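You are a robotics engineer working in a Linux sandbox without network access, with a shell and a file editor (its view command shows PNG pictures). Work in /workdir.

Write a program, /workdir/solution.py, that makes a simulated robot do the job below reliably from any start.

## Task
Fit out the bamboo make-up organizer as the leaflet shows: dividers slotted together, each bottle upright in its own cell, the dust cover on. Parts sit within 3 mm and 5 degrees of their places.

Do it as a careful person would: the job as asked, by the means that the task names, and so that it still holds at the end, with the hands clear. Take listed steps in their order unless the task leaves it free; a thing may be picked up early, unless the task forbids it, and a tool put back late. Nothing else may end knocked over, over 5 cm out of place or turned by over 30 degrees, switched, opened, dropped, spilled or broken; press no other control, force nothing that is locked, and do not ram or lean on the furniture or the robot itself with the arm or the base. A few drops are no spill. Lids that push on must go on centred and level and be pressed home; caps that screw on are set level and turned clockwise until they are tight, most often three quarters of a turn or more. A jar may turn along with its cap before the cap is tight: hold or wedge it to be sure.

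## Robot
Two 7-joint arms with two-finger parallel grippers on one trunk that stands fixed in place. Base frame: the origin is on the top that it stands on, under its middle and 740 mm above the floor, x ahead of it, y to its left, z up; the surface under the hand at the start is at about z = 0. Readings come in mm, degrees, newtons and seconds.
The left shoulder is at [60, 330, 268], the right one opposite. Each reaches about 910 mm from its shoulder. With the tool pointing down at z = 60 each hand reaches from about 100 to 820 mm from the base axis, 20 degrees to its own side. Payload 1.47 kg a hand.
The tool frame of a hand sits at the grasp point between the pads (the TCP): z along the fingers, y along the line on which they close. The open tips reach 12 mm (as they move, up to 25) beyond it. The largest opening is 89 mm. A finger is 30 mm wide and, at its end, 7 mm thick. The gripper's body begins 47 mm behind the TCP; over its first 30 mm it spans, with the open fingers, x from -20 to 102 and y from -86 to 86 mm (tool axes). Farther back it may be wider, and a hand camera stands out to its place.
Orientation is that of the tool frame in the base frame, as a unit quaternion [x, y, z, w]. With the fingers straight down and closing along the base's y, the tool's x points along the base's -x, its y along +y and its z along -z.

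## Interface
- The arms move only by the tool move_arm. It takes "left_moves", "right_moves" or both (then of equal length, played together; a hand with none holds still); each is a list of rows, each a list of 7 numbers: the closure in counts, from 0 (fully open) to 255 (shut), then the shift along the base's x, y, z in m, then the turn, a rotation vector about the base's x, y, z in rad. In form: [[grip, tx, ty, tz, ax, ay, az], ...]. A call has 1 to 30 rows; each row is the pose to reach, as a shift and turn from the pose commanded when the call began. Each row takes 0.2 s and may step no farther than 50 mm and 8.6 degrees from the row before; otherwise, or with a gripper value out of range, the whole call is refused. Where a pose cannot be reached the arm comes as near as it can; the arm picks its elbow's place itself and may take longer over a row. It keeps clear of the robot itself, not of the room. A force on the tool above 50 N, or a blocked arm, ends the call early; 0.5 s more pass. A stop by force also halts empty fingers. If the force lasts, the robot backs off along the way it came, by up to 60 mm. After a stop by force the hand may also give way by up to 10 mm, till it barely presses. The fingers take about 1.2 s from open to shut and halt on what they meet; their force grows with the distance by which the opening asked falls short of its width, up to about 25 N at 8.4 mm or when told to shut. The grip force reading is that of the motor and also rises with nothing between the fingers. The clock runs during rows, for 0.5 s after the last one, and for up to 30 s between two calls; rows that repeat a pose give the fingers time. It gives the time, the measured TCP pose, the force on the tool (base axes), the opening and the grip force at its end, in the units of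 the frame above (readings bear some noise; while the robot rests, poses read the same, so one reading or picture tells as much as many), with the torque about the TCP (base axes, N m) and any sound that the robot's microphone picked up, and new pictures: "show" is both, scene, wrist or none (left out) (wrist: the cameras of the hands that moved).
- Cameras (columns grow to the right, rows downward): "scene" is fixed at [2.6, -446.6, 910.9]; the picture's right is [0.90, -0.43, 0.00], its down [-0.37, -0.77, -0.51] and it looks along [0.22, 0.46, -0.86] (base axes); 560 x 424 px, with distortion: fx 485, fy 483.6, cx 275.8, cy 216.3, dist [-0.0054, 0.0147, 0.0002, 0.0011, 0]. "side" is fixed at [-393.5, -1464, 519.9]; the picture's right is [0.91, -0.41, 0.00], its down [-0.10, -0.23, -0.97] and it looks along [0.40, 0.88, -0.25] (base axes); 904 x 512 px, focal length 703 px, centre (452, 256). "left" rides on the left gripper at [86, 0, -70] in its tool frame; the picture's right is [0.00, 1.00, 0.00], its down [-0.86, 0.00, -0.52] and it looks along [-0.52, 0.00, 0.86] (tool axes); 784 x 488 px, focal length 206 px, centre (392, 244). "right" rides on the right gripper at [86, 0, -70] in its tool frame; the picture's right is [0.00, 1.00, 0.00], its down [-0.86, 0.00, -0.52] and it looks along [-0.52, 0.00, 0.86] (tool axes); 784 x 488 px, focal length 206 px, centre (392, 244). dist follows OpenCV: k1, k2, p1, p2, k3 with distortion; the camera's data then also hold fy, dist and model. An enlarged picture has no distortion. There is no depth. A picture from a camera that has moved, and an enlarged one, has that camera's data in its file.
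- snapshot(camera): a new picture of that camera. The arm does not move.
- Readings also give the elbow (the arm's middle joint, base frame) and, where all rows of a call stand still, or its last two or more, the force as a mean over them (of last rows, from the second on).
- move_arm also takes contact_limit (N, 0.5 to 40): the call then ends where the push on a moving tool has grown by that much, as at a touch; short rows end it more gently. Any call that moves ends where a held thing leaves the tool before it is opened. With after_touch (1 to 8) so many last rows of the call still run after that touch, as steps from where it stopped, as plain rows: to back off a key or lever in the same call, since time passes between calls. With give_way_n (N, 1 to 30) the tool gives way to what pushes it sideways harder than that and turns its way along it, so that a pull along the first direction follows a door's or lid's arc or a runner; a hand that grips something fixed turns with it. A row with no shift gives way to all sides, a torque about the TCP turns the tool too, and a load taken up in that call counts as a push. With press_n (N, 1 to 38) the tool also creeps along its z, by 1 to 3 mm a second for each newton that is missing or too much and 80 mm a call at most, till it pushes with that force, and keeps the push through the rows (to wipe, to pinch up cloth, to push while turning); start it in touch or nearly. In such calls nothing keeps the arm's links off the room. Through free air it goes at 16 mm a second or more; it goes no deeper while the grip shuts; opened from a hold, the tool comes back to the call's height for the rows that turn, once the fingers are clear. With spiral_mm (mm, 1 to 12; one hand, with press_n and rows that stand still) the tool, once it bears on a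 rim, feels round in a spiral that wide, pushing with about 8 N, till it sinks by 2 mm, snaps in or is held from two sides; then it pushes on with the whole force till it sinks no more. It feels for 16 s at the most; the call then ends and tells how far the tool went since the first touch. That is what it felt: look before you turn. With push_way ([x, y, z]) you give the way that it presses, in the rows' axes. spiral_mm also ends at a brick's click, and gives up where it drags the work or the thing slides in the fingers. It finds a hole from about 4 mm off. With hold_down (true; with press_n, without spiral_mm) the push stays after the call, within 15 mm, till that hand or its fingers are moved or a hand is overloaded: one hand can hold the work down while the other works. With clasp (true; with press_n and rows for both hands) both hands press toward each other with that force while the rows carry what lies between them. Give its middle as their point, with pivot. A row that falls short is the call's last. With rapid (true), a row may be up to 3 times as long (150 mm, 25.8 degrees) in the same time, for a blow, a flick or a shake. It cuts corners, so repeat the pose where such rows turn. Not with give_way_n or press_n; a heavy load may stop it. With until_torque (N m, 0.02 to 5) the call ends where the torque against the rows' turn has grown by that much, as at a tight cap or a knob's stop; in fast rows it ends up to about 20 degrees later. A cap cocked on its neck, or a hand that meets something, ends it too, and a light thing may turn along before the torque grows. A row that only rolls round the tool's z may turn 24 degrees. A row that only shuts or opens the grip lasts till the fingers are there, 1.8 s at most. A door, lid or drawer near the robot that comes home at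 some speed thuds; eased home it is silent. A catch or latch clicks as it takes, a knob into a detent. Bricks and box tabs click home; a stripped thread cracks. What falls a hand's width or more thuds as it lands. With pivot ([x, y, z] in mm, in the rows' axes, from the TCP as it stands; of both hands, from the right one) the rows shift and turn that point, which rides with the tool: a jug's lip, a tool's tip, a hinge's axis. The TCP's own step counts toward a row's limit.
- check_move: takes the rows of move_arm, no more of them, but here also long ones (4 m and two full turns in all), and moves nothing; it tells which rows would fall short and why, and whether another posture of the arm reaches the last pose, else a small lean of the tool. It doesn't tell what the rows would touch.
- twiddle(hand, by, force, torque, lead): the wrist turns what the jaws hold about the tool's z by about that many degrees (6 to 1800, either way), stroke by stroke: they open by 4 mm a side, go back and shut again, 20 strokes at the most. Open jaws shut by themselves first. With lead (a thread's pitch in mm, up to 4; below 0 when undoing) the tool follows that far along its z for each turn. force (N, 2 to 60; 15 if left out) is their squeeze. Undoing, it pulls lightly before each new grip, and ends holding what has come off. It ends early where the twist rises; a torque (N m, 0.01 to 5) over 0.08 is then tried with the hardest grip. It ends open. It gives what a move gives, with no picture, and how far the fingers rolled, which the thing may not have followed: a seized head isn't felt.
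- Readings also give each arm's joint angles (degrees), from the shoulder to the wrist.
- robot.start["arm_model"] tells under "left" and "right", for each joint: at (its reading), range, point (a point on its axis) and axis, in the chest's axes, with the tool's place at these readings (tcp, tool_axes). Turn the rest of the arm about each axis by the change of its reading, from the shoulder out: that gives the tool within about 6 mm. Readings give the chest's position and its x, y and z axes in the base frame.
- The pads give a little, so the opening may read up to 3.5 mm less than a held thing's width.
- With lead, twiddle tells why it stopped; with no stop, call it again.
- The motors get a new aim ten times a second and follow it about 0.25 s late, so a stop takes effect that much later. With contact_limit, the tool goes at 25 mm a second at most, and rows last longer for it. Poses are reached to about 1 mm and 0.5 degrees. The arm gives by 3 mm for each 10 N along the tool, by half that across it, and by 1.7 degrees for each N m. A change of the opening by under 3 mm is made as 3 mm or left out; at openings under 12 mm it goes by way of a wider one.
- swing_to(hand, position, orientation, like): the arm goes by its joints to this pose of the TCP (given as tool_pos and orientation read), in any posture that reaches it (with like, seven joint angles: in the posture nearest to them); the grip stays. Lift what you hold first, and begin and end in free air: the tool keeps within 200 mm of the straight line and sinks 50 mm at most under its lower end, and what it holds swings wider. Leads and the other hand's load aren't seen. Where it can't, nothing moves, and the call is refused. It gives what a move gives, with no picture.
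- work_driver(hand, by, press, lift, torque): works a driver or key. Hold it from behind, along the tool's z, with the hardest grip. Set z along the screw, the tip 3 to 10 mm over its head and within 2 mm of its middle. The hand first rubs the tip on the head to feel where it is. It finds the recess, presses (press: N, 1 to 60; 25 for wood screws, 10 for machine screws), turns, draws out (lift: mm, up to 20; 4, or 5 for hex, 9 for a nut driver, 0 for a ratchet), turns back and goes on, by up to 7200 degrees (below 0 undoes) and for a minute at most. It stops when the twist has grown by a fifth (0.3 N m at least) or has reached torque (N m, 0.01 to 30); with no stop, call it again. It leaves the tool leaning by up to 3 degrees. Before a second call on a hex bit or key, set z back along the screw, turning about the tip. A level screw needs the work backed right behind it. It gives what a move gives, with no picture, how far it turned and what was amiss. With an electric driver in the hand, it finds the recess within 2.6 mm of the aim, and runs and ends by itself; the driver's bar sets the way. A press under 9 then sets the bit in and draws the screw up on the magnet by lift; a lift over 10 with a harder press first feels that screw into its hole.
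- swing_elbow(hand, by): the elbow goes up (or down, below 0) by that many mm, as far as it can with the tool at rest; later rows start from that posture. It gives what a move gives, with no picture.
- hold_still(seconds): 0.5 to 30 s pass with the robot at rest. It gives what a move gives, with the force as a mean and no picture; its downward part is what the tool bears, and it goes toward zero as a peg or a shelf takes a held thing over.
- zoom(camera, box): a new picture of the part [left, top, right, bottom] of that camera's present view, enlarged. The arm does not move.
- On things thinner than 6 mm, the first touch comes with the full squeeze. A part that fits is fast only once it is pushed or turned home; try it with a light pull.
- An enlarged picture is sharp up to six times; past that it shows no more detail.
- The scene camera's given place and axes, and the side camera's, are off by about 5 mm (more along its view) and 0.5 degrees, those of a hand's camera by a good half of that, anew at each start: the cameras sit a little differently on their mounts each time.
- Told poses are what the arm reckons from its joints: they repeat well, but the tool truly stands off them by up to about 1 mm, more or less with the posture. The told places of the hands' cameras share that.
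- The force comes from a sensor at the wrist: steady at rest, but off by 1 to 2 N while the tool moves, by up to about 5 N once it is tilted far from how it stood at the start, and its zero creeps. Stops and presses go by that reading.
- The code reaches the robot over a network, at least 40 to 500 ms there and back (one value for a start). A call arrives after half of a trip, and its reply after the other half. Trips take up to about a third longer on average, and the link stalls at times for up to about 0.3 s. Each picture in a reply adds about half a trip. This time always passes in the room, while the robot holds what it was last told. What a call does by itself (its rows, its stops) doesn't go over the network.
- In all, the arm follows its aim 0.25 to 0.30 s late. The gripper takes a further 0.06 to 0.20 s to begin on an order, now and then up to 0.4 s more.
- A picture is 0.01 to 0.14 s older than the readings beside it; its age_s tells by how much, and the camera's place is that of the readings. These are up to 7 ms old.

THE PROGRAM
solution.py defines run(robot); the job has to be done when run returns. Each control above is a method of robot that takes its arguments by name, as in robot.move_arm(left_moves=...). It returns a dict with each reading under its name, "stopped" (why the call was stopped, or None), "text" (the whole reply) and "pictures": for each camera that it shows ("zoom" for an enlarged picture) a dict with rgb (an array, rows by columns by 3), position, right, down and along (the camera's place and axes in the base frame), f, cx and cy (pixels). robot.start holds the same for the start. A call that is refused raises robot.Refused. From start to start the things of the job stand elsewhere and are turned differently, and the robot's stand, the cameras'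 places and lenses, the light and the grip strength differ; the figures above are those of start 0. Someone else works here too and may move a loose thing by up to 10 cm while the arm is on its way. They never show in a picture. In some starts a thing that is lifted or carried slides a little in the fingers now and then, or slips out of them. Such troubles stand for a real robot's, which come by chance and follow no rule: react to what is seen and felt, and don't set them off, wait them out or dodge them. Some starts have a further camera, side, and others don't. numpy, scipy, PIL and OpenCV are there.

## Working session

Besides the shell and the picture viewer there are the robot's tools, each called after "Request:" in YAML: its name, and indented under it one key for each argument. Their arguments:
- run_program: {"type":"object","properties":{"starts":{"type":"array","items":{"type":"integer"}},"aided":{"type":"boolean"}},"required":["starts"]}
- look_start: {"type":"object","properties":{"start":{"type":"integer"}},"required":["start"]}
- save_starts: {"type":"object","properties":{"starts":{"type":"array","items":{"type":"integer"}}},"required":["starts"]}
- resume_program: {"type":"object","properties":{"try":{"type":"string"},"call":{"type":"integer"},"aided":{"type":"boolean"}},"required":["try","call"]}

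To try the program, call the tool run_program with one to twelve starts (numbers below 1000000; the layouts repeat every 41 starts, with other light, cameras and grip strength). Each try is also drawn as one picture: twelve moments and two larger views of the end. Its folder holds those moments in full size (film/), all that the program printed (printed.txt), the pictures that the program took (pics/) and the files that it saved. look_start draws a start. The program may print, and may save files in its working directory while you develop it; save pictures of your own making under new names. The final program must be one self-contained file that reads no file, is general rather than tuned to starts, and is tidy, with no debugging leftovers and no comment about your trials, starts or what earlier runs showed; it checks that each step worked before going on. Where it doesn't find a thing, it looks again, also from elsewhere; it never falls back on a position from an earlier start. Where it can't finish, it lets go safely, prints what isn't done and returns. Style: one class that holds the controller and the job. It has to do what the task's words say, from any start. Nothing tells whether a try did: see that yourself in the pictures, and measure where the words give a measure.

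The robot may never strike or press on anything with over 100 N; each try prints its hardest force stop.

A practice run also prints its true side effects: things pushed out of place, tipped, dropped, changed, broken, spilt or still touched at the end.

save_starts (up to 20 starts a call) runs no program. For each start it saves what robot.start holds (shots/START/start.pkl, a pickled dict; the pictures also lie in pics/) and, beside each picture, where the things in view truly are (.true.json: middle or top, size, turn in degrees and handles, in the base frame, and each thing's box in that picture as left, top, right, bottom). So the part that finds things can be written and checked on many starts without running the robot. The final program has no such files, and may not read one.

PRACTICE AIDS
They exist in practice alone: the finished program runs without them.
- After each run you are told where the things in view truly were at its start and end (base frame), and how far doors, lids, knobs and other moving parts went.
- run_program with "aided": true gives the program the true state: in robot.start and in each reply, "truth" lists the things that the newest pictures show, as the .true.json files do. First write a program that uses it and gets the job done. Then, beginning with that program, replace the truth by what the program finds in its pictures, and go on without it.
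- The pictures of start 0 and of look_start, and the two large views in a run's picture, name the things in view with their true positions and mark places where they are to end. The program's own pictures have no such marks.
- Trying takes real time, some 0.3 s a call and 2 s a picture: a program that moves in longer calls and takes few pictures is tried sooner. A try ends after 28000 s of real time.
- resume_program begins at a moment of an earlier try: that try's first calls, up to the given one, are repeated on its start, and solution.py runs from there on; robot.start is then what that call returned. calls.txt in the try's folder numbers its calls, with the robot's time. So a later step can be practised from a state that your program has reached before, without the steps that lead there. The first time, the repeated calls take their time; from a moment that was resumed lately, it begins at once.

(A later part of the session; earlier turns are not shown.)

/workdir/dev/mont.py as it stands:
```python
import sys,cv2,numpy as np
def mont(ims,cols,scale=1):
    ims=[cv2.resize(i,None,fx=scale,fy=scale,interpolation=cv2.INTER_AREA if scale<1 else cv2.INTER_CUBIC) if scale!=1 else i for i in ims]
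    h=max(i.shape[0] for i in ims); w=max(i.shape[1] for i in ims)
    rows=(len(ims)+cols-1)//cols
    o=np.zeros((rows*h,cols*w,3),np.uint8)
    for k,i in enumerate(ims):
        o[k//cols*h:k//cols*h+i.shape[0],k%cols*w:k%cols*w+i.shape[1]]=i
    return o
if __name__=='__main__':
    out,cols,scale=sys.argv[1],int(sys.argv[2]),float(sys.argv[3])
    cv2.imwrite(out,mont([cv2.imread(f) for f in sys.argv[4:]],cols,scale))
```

View /tmp/m1.png

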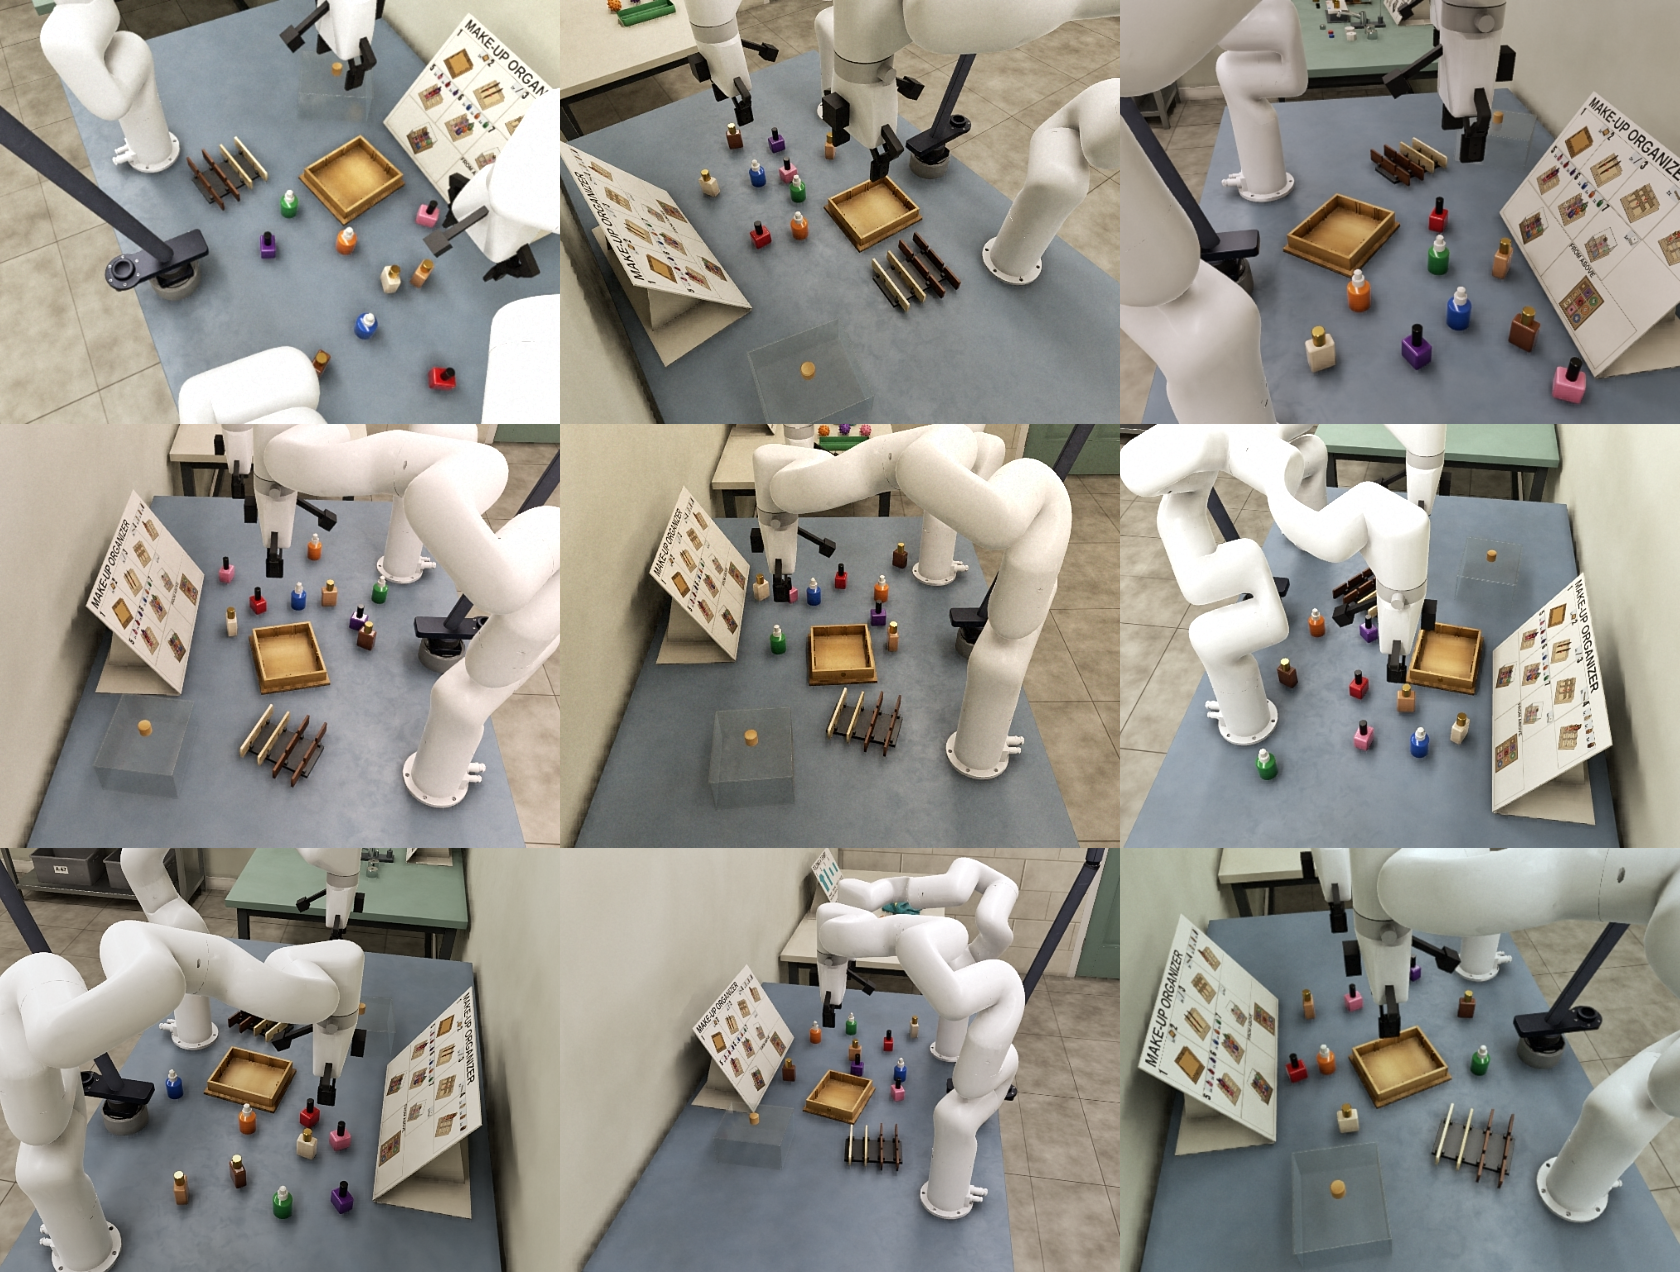

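```bash
cd /workdir; cat > dev/stats.py <<'E'
import json,pickle,numpy as np
for i in range(40):
    d={}
    for c in ['scene','left','right','side']:
        try:
            for t in json.load(open(f'shots/{i}/pics/000_{c}.true.json'))['things']:
                d[(t['name'],tuple(t['centre']))]=t
        except FileNotFoundError: pass
    s=pickle.load(open(f'shots/{i}/start.pkl','rb'))
    g=lambda n:[(int(t['centre'][0]),int(t['centre'][1]),int(t['yaw'])) for t in d.values() if n in t['name']]
    b=np.array(g('bottle'))
    print(i,'org',g('bamboo'),'cov',g('cover'),'div',g('long')[:1],'leaf',g('leaflet'),'bx',b[:,0].min(),b[:,0].max(),'by',b[:,1].min(),b[:,1].max(),len(b),'cam',s['pictures']['scene']['position'].round().astype(int).tolist(),int(s['pictures']['scene']['f']),s['pictures']['scene']['rgb'].shape[:2],'side' in s['pictures'], [t['foot_top_z'] for t in d.values() if 'bamboo' in t['name']], s['pictures']['left']['f'],s['pictures']['left']['rgb'].shape[:2])
E
python3 dev/stats.py
cat > solution.py <<'E'
import numpy as np, cv2, pickle
from scipy.spatial.transform import Rotation as Rot
def run(robot):
    s=robot.start
    print([t for t in s.get('truth',[]) if 'leaf' in t['name']])
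    # look at the leaflet with the right hand
    R0=Rot.from_quat(s['right_orientation'])
    p0=np.array(s['right_tool_pos'])
    tgt=np.array([520,-110,230.])
    rv=np.array([0,-np.radians(25),0])
    rows=[[0,*((tgt-p0)*k/8/1000),*(rv*k/8)] for k in range(1,9)]
    lrows=[[0,0,0.2*k/8,0,0,0,0] for k in range(1,9)]
    r=robot.move_arm(right_moves=rows,left_moves=lrows,show='both')
    print(r['text'])
    r=robot.zoom(camera='right',box=[200,0,600,300])
    print(r['text'])
    print({k:v if k!='rgb' else v.shape for k,v in r['pictures']['zoom'].items()})
    r=robot.zoom(camera='scene',box=[380,20,560,220])
    print({k:v if k!='rgb' else v.shape for k,v in r['pictures']['zoom'].items()})
    r=robot.zoom(camera='scene',box=[290,125,410,230])
    r=robot.zoom(camera='scene',box=[180,125,280,220])
E
```

```text
0 org [(439, 53, 101)] cov [(527, 297, 59)] div [(134, 176, -81)] leaf [] bx 173 531 by -398 43 9 cam [3, -447, 911] 485 (424, 560) True [[0.0, 38.0]] 206.4 (488, 784)
1 org [(223, 43, -93)] cov [(573, 305, 77)] div [(207, 240, -95)] leaf [(691, -103, -87)] bx 186 512 by -375 -8 9 cam [673, 531, 796] 427 (424, 560) True [[0.0, 38.0]] 206.4 (488, 784)
2 org [(218, 112, 141)] cov [(627, 404, -119)] div [(346, 336, -63)] leaf [] bx 162 501 by -294 118 9 cam [186, -685, 624] 503 (424, 560) True [[0.0, 38.0]] 206.4 (488, 784)
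3 org [(358, 27, 13)] cov [(625, 304, -5)] div [(307, 298, -116)] leaf [(690, -64, -89)] bx 127 533 by -378 -30 9 cam [355, 943, 1000] 572 (424, 560) True [[0.0, 38.0]] 206.4 (488, 784)
4 org [(334, 34, -177)] cov [(507, 365, -175)] div [(228, 268, -106)] leaf [] bx 157 551 by -375 1 9 cam [338, 1070, 946] 572 (424, 560) True [[0.0, 38.0]] 206.4 (488, 784)
5 org [(471, -99, -6)] cov [(566, 190, 173)] div [(214, 131, -127)] leaf [] bx 119 511 by -445 -46 9 cam [448, -1013, 1009] 572 (424, 560) True [[0.0, 38.0]] 206.4 (488, 784)
6 org [(252, 180, -99)] cov [(491, 408, 96)] div [(177, 441, -116)] leaf [(671, 96, -91)] bx 82 512 by -179 104 9 cam [524, -807, 966] 572 (424, 560) True [[0.0, 38.0]] 206.4 (488, 784)
7 org [(375, -8, 167)] cov [(559, 232, -89)] div [(192, 191, -84)] leaf [] bx 183 546 by -416 -51 9 cam [167, 1317, 1042] 572 (424, 560) True [[0.0, 38.0]] 206.4 (488, 784)
8 org [(327, -3, 107)] cov [(478, 311, 0)] div [(160, 245, -116)] leaf [] bx 137 552 by -332 136 9 cam [435, 635, 782] 450 (424, 560) True [[0.0, 38.0]] 206.4 (488, 784)
9 org [(310, 90, -7)] cov [(548, 388, 150)] div [(279, 343, -99)] leaf [(644, -12, -91)] bx 49 490 by -314 89 9 cam [420, -649, 712] 488 (424, 560) True [[0.0, 38.0]] 206.4 (488, 784)
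10 org [(478, 26, 12)] cov [(496, 318, 0)] div [(147, 154, -88)] leaf [] bx 176 524 by -269 26 9 cam [77, 797, 669] 572 (424, 560) True [[0.0, 38.0]] 206.4 (488, 784)
11 org [(226, -46, -160)] cov [(539, 226, -63)] div [(245, 183, -70)] leaf [] bx 51 425 by -415 -29 9 cam [560, 1605, 1504] 572 (424, 560) True [[0.0, 38.0]] 206.4 (488, 784)
12 org [(285, 66, 12)] cov [(449, 298, 4)] div [(154, 315, -83)] leaf [(628, -90, -91)] bx 113 473 by -277 134 9 cam [-40, 505, 899] 490 (424, 560) True [[0.0, 38.0]] 206.4 (488, 784)
13 org [(284, -6, -137)] cov [(503, 280, -85)] div [(174, 250, -79)] leaf [] bx 53 534 by -368 59 9 cam [693, -478, 803] 453 (424, 560) True [[0.0, 38.0]] 206.4 (488, 784)
14 org [(216, 23, -89)] cov [(540, 319, -100)] div [(210, 235, -70)] leaf [] bx 170 518 by -300 144 9 cam [468, -660, 631] 487 (424, 560) True [[0.0, 38.0]] 206.4 (488, 784)
15 org [(356, -147, -172)] cov [(494, 212, 88)] div [(141, 125, -62)] leaf [(664, -209, -91)] bx 149 508 by -415 31 9 cam [273, 716, 617] 542 (424, 560) True [[0.0, 38.0]] 206.4 (488, 784)
16 org [(249, 37, -92)] cov [(517, 267, -73)] div [(221, 210, -59)] leaf [] bx 137 507 by -334 73 9 cam [606, 594, 725] 512 (424, 560) True [[0.0, 38.0]] 206.4 (488, 784)
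17 org [(352, 127, 104)] cov [(550, 456, 54)] div [(260, 374, -85)] leaf [(656, 102, -96)] bx 140 471 by -290 179 9 cam [48, 826, 686] 572 (424, 560) True [[0.0, 38.0]] 206.4 (488, 784)
18 org [(227, 134, 73)] cov [(489, 388, -90)] div [(190, 352, -78)] leaf [(674, -5, -88)] bx 130 491 by -313 222 9 cam [382, 1054, 1531] 572 (424, 560) True [[0.0, 38.0]] 206.4 (488, 784)
19 org [(371, 41, -84)] cov [(568, 306, 35)] div [(197, 237, -98)] leaf [] bx 78 492 by -430 -103 9 cam [232, 986, 942] 572 (424, 560) True [[0.0, 38.0]] 206.4 (488, 784)
20 org [(357, 141, -84)] cov [(435, 537, 162)] div [(181, 378, -112)] leaf [(688, 19, -91)] bx 149 547 by -141 101 9 cam [69, 1000, 716] 549 (424, 560) True [[0.0, 38.0]] 206.4 (488, 784)
21 org [(294, 130, -88)] cov [(509, 426, -54)] div [(212, 334, -59)] leaf [(664, 10, -86)] bx 50 449 by -335 96 9 cam [644, 804, 705] 476 (424, 560) True [[0.0, 38.0]] 206.4 (488, 784)
22 org [(361, -145, 47)] cov [(332, 171, 114)] div [(65, -147, -48)] leaf [(658, 26, -47)] bx 209 581 by -535 10 9 cam [617, -1311, 1453] 572 (424, 560) True [[0.0, 38.0]] 206.4 (488, 784)
23 org [(319, 144, -99)] cov [(491, 365, 79)] div [(175, 323, -73)] leaf [(694, 40, -90)] bx 132 528 by -278 218 9 cam [290, 802, 654] 476 (424, 560) True [[0.0, 38.0]] 206.4 (488, 784)
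24 org [(381, -72, 17)] cov [(505, 208, -79)] div [(220, 178, -97)] leaf [(701, -142, -90)] bx 169 539 by -377 69 9 cam [190, -828, 613] 527 (424, 560) True [[0.0, 38.0]] 206.4 (488, 784)
25 org [(280, 20, -89)] cov [(403, 377, 101)] div [(29, 149, -92)] leaf [(589, -129, -91)] bx 28 433 by -410 -97 9 cam [511, 1068, 918] 572 (424, 560) True [[0.0, 38.0]] 206.4 (488, 784)
26 org [(177, -11, -13)] cov [(446, 289, 54)] div [(152, 206, -81)] leaf [(537, -60, -89)] bx -34 369 by -344 27 9 cam [362, 751, 653] 492 (424, 560) True [[0.0, 38.0]] 206.4 (488, 784)
27 org [(373, 161, -146)] cov [(511, 478, -105)] div [(229, 461, -114)] leaf [] bx 104 544 by -165 249 9 cam [516, -862, 829] 572 (424, 560) True [[0.0, 38.0]] 206.4 (488, 784)
28 org [(359, 15, 151)] cov [(544, 323, -122)] div [(243, 304, -126)] leaf [(679, -113, -88)] bx 67 479 by -335 71 9 cam [708, 771, 683] 572 (424, 560) True [[0.0, 38.0]] 206.4 (488, 784)
29 org [(210, 14, 133)] cov [(500, 362, -32)] div [(222, 321, -86)] leaf [] bx 138 482 by -286 201 9 cam [-22, -392, 843] 497 (424, 560) True [[0.0, 38.0]] 206.4 (488, 784)
30 org [(304, -132, -90)] cov [(534, 187, 85)] div [(129, 164, -125)] leaf [(695, -165, -90)] bx 97 545 by -358 -2 9 cam [402, 603, 704] 473 (424, 560) True [[0.0, 38.0]] 206.4 (488, 784)
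31 org [(298, -14, -86)] cov [(603, 320, -85)] div [(168, 255, -86)] leaf [(667, -52, -82)] bx 69 471 by -393 77 9 cam [-41, -490, 954] 514 (424, 560) True [[0.0, 38.0]] 206.4 (488, 784)
32 org [(349, 105, -75)] cov [(477, 342, -8)] div [(181, 327, -70)] leaf [(698, -25, -90)] bx 132 429 by -316 97 9 cam [445, 809, 616] 508 (424, 560) True [[0.0, 38.0]] 206.4 (488, 784)
33 org [(366, -85, -85)] cov [(478, 136, 5)] div [(170, 120, -66)] leaf [] bx 126 509 by -512 -79 9 cam [201, -836, 734] 456 (424, 560) True [[0.0, 38.0]] 206.4 (488, 784)
34 org [(278, -28, -90)] cov [(431, 410, -85)] div [(231, 200, -94)] leaf [(613, -6, -90)] bx 57 463 by -416 50 9 cam [658, -488, 821] 514 (424, 560) True [[0.0, 38.0]] 206.4 (488, 784)
35 org [(361, -21, -62)] cov [(563, 251, -74)] div [(214, 247, -101)] leaf [] bx 50 428 by -431 61 9 cam [648, -615, 776] 484 (424, 560) True [[0.0, 38.0]] 206.4 (488, 784)
36 org [(385, -50, -107)] cov [(416, 252, -1)] div [(75, 108, -72)] leaf [(625, -75, -93)] bx -4 504 by -417 -16 9 cam [508, 713, 653] 552 (424, 560) True [[0.0, 38.0]] 206.4 (488, 784)
37 org [(328, 150, -4)] cov [(481, 417, -10)] div [(174, 375, -95)] leaf [] bx 104 484 by -273 161 9 cam [282, -551, 754] 482 (424, 560) True [[0.0, 38.0]] 206.4 (488, 784)
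38 org [(283, -15, -86)] cov [(473, 264, -148)] div [(125, 156, -57)] leaf [(648, -144, -91)] bx 122 472 by -372 -3 9 cam [644, -351, 899] 382 (424, 560) True [[0.0, 38.0]] 206.4 (488, 784)
39 org [(361, 164, -165)] cov [(499, 415, 10)] div [(202, 420, -82)] leaf [] bx 142 487 by -266 21 9 cam [277, -687, 622] 491 (424, 560) True [[0.0, 38.0]] 206.4 (488, 784)
```

Request:
run_program:
  starts: [0]
  aided: true

```text
start 0: the program ran to its end; ended at 3 s after 5 calls; force stops 0; side effects: none; picture: runs/003_start0/film.png
truly, at the start (base frame, mm): bamboo organizer middle [439.0, 53.0, 19.0], turned 101.0 degrees; long brown divider middle [134.0, 176.0, 23.0], turned -81.0 degrees; short cream divider middle [213.0, 189.0, 23.0], turned -81.0 degrees; long brown divider middle [174.0, 182.0, 23.0], turned -81.0 degrees; short cream divider middle [253.0, 195.0, 23.0], turned -81.0 degrees; brown foundation bottle middle [173.0, -283.0, 37.0], turned 122.0 degrees; beige foundation bottle middle [439.0, -215.0, 37.0], turned 117.0 degrees; cream foundation bottle middle [377.0, -198.0, 37.0], turned -18.0 degrees; purple nail lacquer bottle middle [193.0, -25.0, 35.0], turned -23.0 degrees; red nail lacquer bottle middle [358.0, -398.0, 35.0], turned -121.0 degrees; pink nail lacquer bottle middle [531.0, -105.0, 35.0], turned 45.0 degrees; green serum bottle middle [275.0, 43.0, 39.0], turned -53.0 degrees; orange serum bottle middle [342.0, -87.0, 39.0], turned 173.0 degrees; blue serum bottle middle [285.0, -257.0, 39.0], turned -107.0 degrees; clear dust cover middle [527.0, 297.0, 55.0], turned 59.0 degrees; divider holder middle [193.0, 186.0, 9.0], turned -81.0 degrees
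truly, at the end (base frame, mm): bamboo organizer middle [439.0, 53.0, 19.0], turned 101.0 degrees; long brown divider middle [134.0, 176.0, 23.0], turned -81.0 degrees; short cream divider middle [213.0, 189.0, 23.0], turned -81.0 degrees; long brown divider middle [174.0, 182.0, 23.0], turned -81.0 degrees; short cream divider middle [253.0, 195.0, 23.0], turned -81.0 degrees; brown foundation bottle middle [173.0, -283.0, 37.0], turned 122.0 degrees; beige foundation bottle middle [439.0, -215.0, 37.0], turned 117.0 degrees; cream foundation bottle middle [377.0, -198.0, 37.0], turned -18.0 degrees; purple nail lacquer bottle middle [193.0, -25.0, 35.0], turned -23.0 degrees; red nail lacquer bottle middle [358.0, -398.0, 35.0], turned -121.0 degrees; pink nail lacquer bottle middle [531.0, -105.0, 35.0], turned 45.0 degrees; green serum bottle middle [275.0, 43.0, 39.0], turned -53.0 degrees; orange serum bottle middle [342.0, -87.0, 39.0], turned 173.0 degrees; blue serum bottle middle [285.0, -257.0, 39.0], turned -107.0 degrees; clear dust cover middle [527.0, 297.0, 55.0], turned 59.0 degrees; organizer leaflet middle [695.0, -39.0, 133.0], turned -89.0 degrees
[]
time_s: 2.2
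left_tool_pos: [381.9, 286.7, 337.8]
left_orientation: [0.0, 1.0, -0.002, -0.001]
left_contact_force: [-0.2, 0.0, -0.1]
left_moment: [0.0, -0.03, 0.0]
left_opening: 88.8
left_gripper_force: 0.0
left_joint angles: [28.8, -31.3, -15.7, 126.5, -7.9, 84.0, -163.9]
left_elbow: [-28.9, 394.9, 545.1]
right_tool_pos: [520.4, -110.1, 230.8]
right_orientation: [-0.002, 0.977, -0.001, 0.215]
right_contact_force: [-0.4, 0.3, -1.0]
right_moment: [-0.03, -0.14, -0.03]
right_opening: 88.8
right_gripper_force: 0.1
right_joint angles: [109.9, -23.1, -74.9, 127.3, -50.9, 47.7, -116.1]
right_elbow: [143.0, -409.1, 542.9]
left joints allow a turn about the tool's z of: [80.0, -360.0]
right joints allow a turn about the tool's z of: [300.0, -70.0]
chest position: [0.1, -0.0, 268.1]
chest axes: [[1.0, 0.0, 0.0], [0.0, 1.0, 0.0], [0.0, 0.0, 1.0]]
1.63 times; it has an f, cx and cy of its own
{'position': array([ 412.9, -110.1,  257.4]), 'right': array([-3.6e-03,  1.0e+00,  5.0e-04]), 'down': array([0.5597, 0.0016, 0.8288]), 'along': array([ 0.8288,  0.0033, -0.5597]), 'f': 335.7, 'cx': 379.0, 'cy': 396.9, 'age_s': 0.077, 'rgb': (488, 784, 3)}
{'position': array([   2.6, -446.6,  910.9]), 'right': array([ 0.9019, -0.432 ,  0.    ]), 'down': array([-0.3706, -0.7737, -0.5139]), 'along': array([ 0.222 ,  0.4635, -0.8578]), 'f': 1015.2, 'cx': -51.0, 'cy': 412.1, 'age_s': 0.09, 'rgb': (420, 560, 3)}
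```

```bash
cd /workdir; ls -R runs/003_start0; cat runs/003_start0/calls.txt
```

```text
runs/003_start0:
calls.txt
film
film.png
pics
printed.txt
solution.py

runs/003_start0/film:
00_0s.png
01_0s.png
02_0s.png
03_2s.png
04_2s.png
05_2s.png
06_2s.png
07_2s.png
08_2s.png
09_3s.png
10_3s.png
11_3s.png

runs/003_start0/pics:
000_left.json
000_left.png
000_right.json
000_right.png
000_scene.json
000_scene.png
000_side.json
000_side.png
001_left.json
001_left.png
001_right.json
001_right.png
001_scene.json
001_scene.png
002_zoom.json
002_zoom.png
003_zoom.json
003_zoom.png
004_zoom.json
004_zoom.png
005_zoom.json
005_zoom.png
1 2.2 s move_arm
2 2.4 s zoom
3 2.5 s zoom
4 2.5 s zoom
5 2.6 s zoom
```

View /workdir/runs/003_start0/film.png

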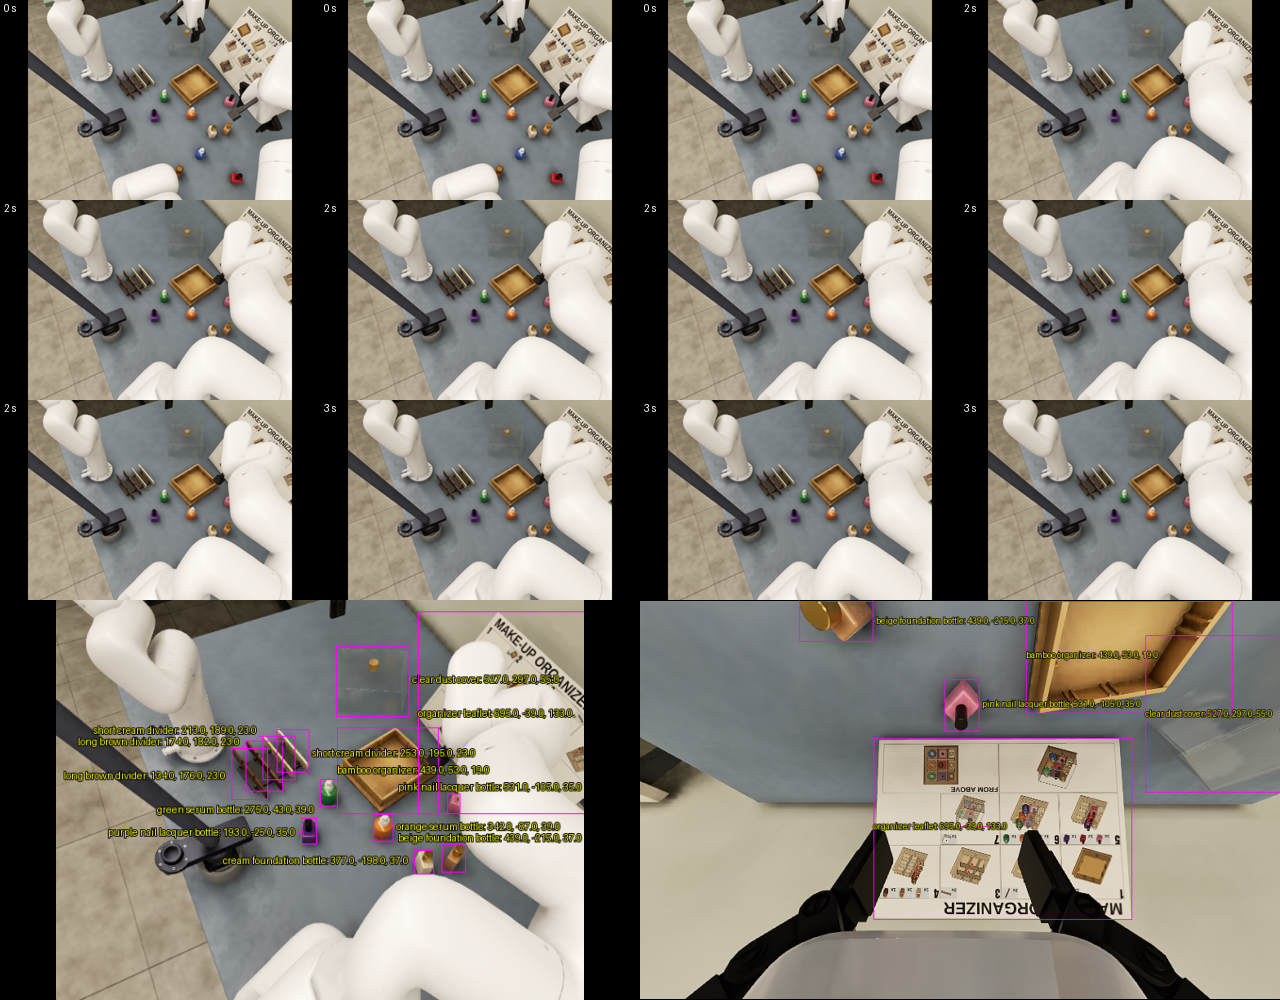

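```bash
cd /workdir; python3 dev/mont.py /tmp/m1.png 2 1 runs/003_start0/pics/001_right.png runs/003_start0/pics/00[2-5]_zoom.png
```

```text
(no output)
```

View /tmp/m1.png

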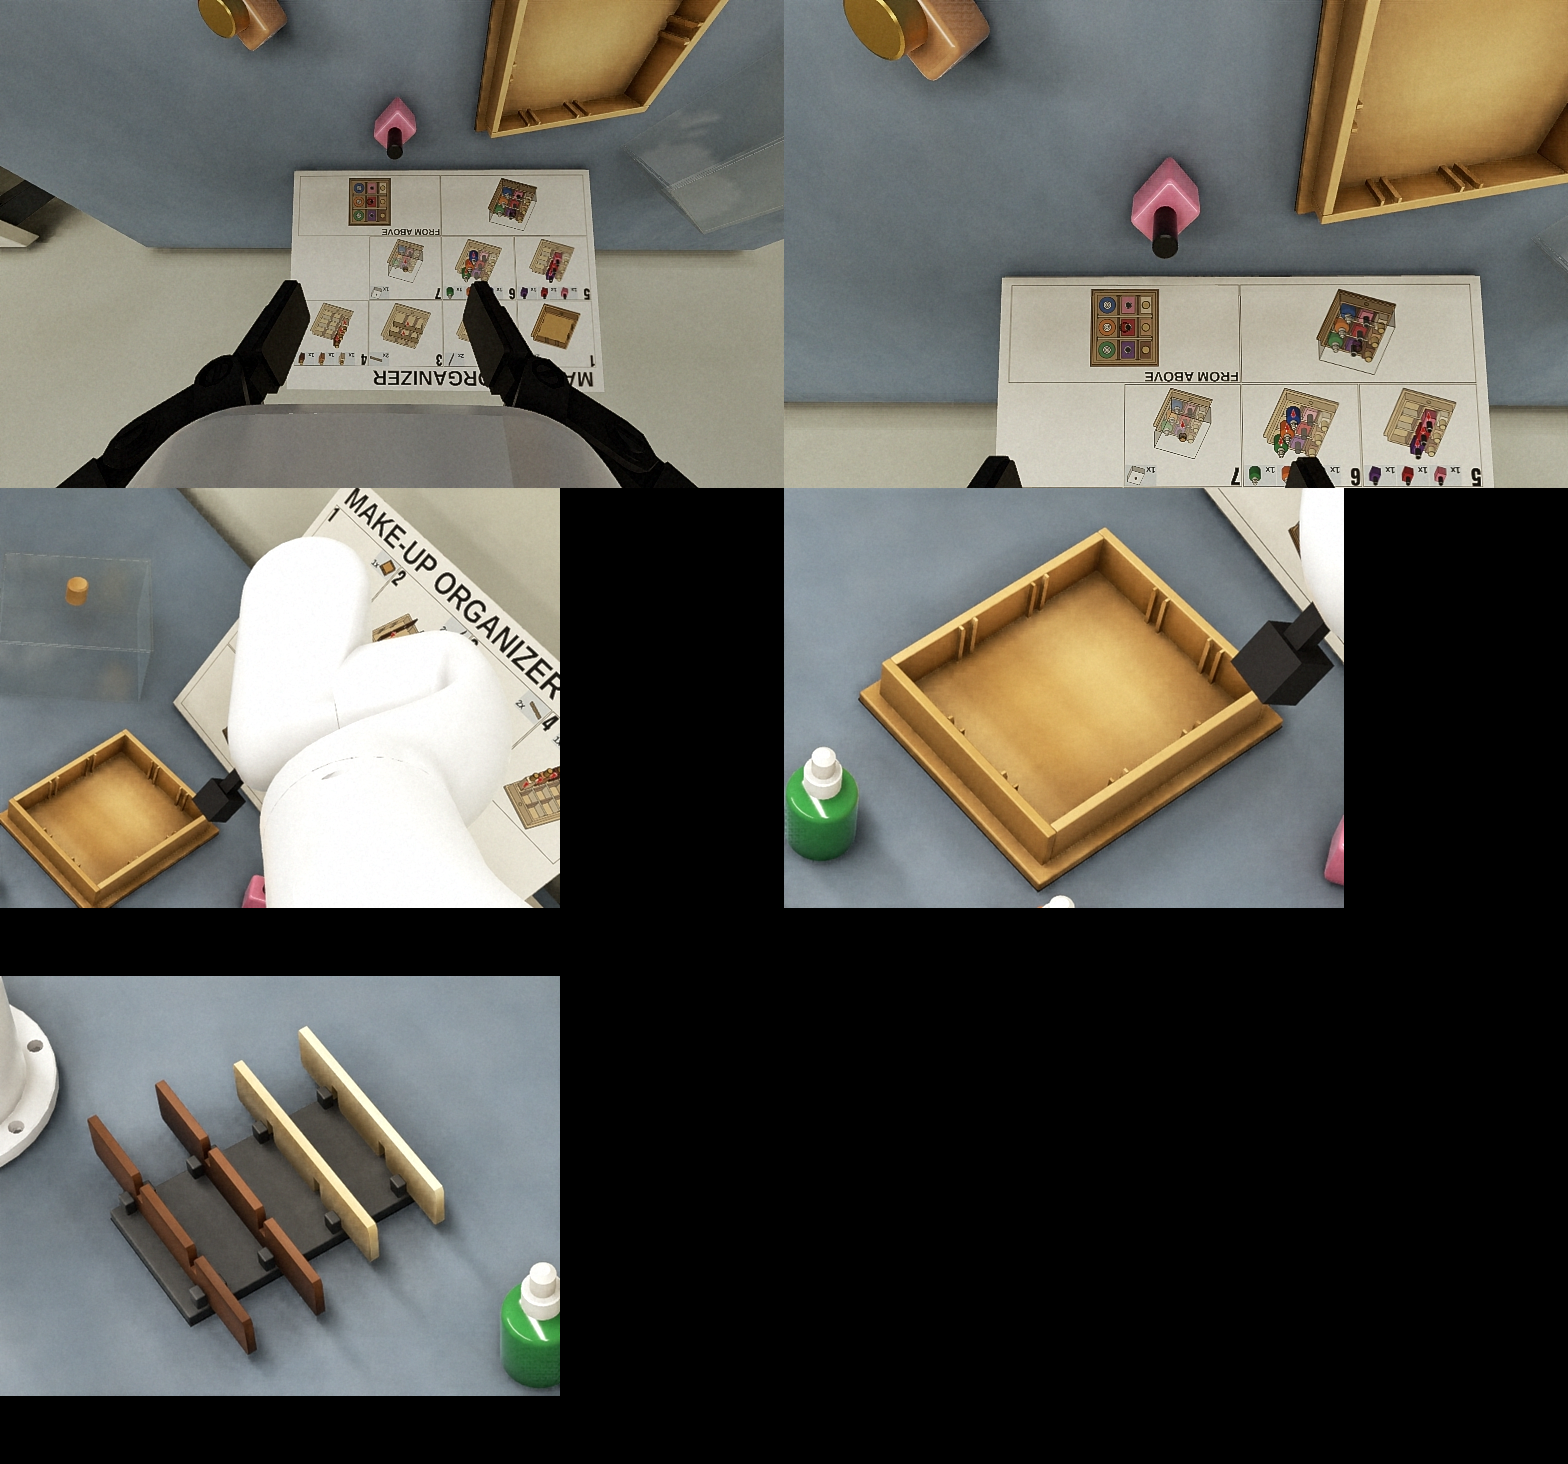

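```bash
cd /workdir; cat > solution.py <<'E'
import numpy as np, cv2, pickle
from scipy.spatial.transform import Rotation as Rot
def run(robot):
    s=robot.start
    p0=np.array(s['right_tool_pos'])
    tgt=np.array([500,-40,330.])
    rv=np.array([0,-np.radians(45),0])
    rows=[[0,*((tgt-p0)*k/8/1000),*(rv*k/8)] for k in range(1,9)]
    lrows=[[0,0,0.25*k/8,0,0,0,0] for k in range(1,9)]
    r=robot.move_arm(right_moves=rows,left_moves=lrows,show='both')
    p=r['pictures']['right']
    def proj(P):
        d=np.array(P)-p['position']; z=d@p['along']
        return np.array([p['cx']+p['f']*(d@p['right'])/z,p['cy']+p['f']*(d@p['down'])/z])
    for P,w in [([690,-39,130],150),([640,-145,45],45),([640,65,45],45),([690,-145,130],70),([690,65,130],70),([740,-145,200],75),([740,65,200],75)]:
        c=proj(P)
        robot.zoom(camera='right',box=[int(c[0]-w),int(c[1]-w*.62),int(c[0]+w),int(c[1]+w*.62)])
E
```

```text
(no output)
```

Request:
run_program:
  starts: [0]
  aided: true

```text
start 0: the program ran to its end; ended at 3 s after 8 calls; force stops 0; side effects: none; picture: runs/004_start0/film.png
truly, at the start (base frame, mm): bamboo organizer middle [439.0, 53.0, 19.0], turned 101.0 degrees; long brown divider middle [134.0, 176.0, 23.0], turned -81.0 degrees; short cream divider middle [213.0, 189.0, 23.0], turned -81.0 degrees; long brown divider middle [174.0, 182.0, 23.0], turned -81.0 degrees; short cream divider middle [253.0, 195.0, 23.0], turned -81.0 degrees; brown foundation bottle middle [173.0, -283.0, 37.0], turned 122.0 degrees; beige foundation bottle middle [439.0, -215.0, 37.0], turned 117.0 degrees; cream foundation bottle middle [377.0, -198.0, 37.0], turned -18.0 degrees; purple nail lacquer bottle middle [193.0, -25.0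, 35.0], turned -23.0 degrees; red nail lacquer bottle middle [358.0, -398.0, 35.0], turned -121.0 degrees; pink nail lacquer bottle middle [531.0, -105.0, 35.0], turned 45.0 degrees; green serum bottle middle [275.0, 43.0, 39.0], turned -53.0 degrees; orange serum bottle middle [342.0, -87.0, 39.0], turned 173.0 degrees; blue serum bottle middle [285.0, -257.0, 39.0], turned -107.0 degrees; clear dust cover middle [527.0, 297.0, 55.0], turned 59.0 degrees; divider holder middle [193.0, 186.0, 9.0], turned -81.0 degrees
truly, at the end (base frame, mm): bamboo organizer middle [439.0, 53.0, 19.0], turned 101.0 degrees; long brown divider middle [134.0, 176.0, 23.0], turned -81.0 degrees; short cream divider middle [213.0, 189.0, 23.0], turned -81.0 degrees; long brown divider middle [174.0, 182.0, 23.0], turned -81.0 degrees; short cream divider middle [253.0, 195.0, 23.0], turned -81.0 degrees; brown foundation bottle middle [173.0, -283.0, 37.0], turned 122.0 degrees; beige foundation bottle middle [439.0, -215.0, 37.0], turned 117.0 degrees; cream foundation bottle middle [377.0, -198.0, 37.0], turned -18.0 degrees; purple nail lacquer bottle middle [193.0, -25.0, 35.0], turned -23.0 degrees; red nail lacquer bottle middle [358.0, -398.0, 35.0], turned -121.0 degrees; pink nail lacquer bottle middle [531.0, -105.0, 35.0], turned 45.0 degrees; green serum bottle middle [275.0, 43.0, 39.0], turned -53.0 degrees; orange serum bottle middle [342.0, -87.0, 39.0], turned 173.0 degrees; blue serum bottle middle [285.0, -257.0, 39.0], turned -107.0 degrees; clear dust cover middle [527.0, 297.0, 55.0], turned 59.0 degrees; organizer leaflet middle [695.0, -39.0, 133.0], turned -89.0 degrees
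```

```bash
cd /workdir; python3 - <<'E'
import cv2,sys,glob
sys.path.insert(0,'dev')
from mont import mont
ims=[cv2.rotate(cv2.imread(f),cv2.ROTATE_180) for f in sorted(glob.glob('runs/004_start0/pics/*zoom.png'))]
cv2.imwrite('/tmp/m1.png',mont(ims[:3],2))
cv2.imwrite('/tmp/m2.png',mont([ims[6],ims[5],ims[4],ims[3]],2))
E
```

```text
(no output)
```

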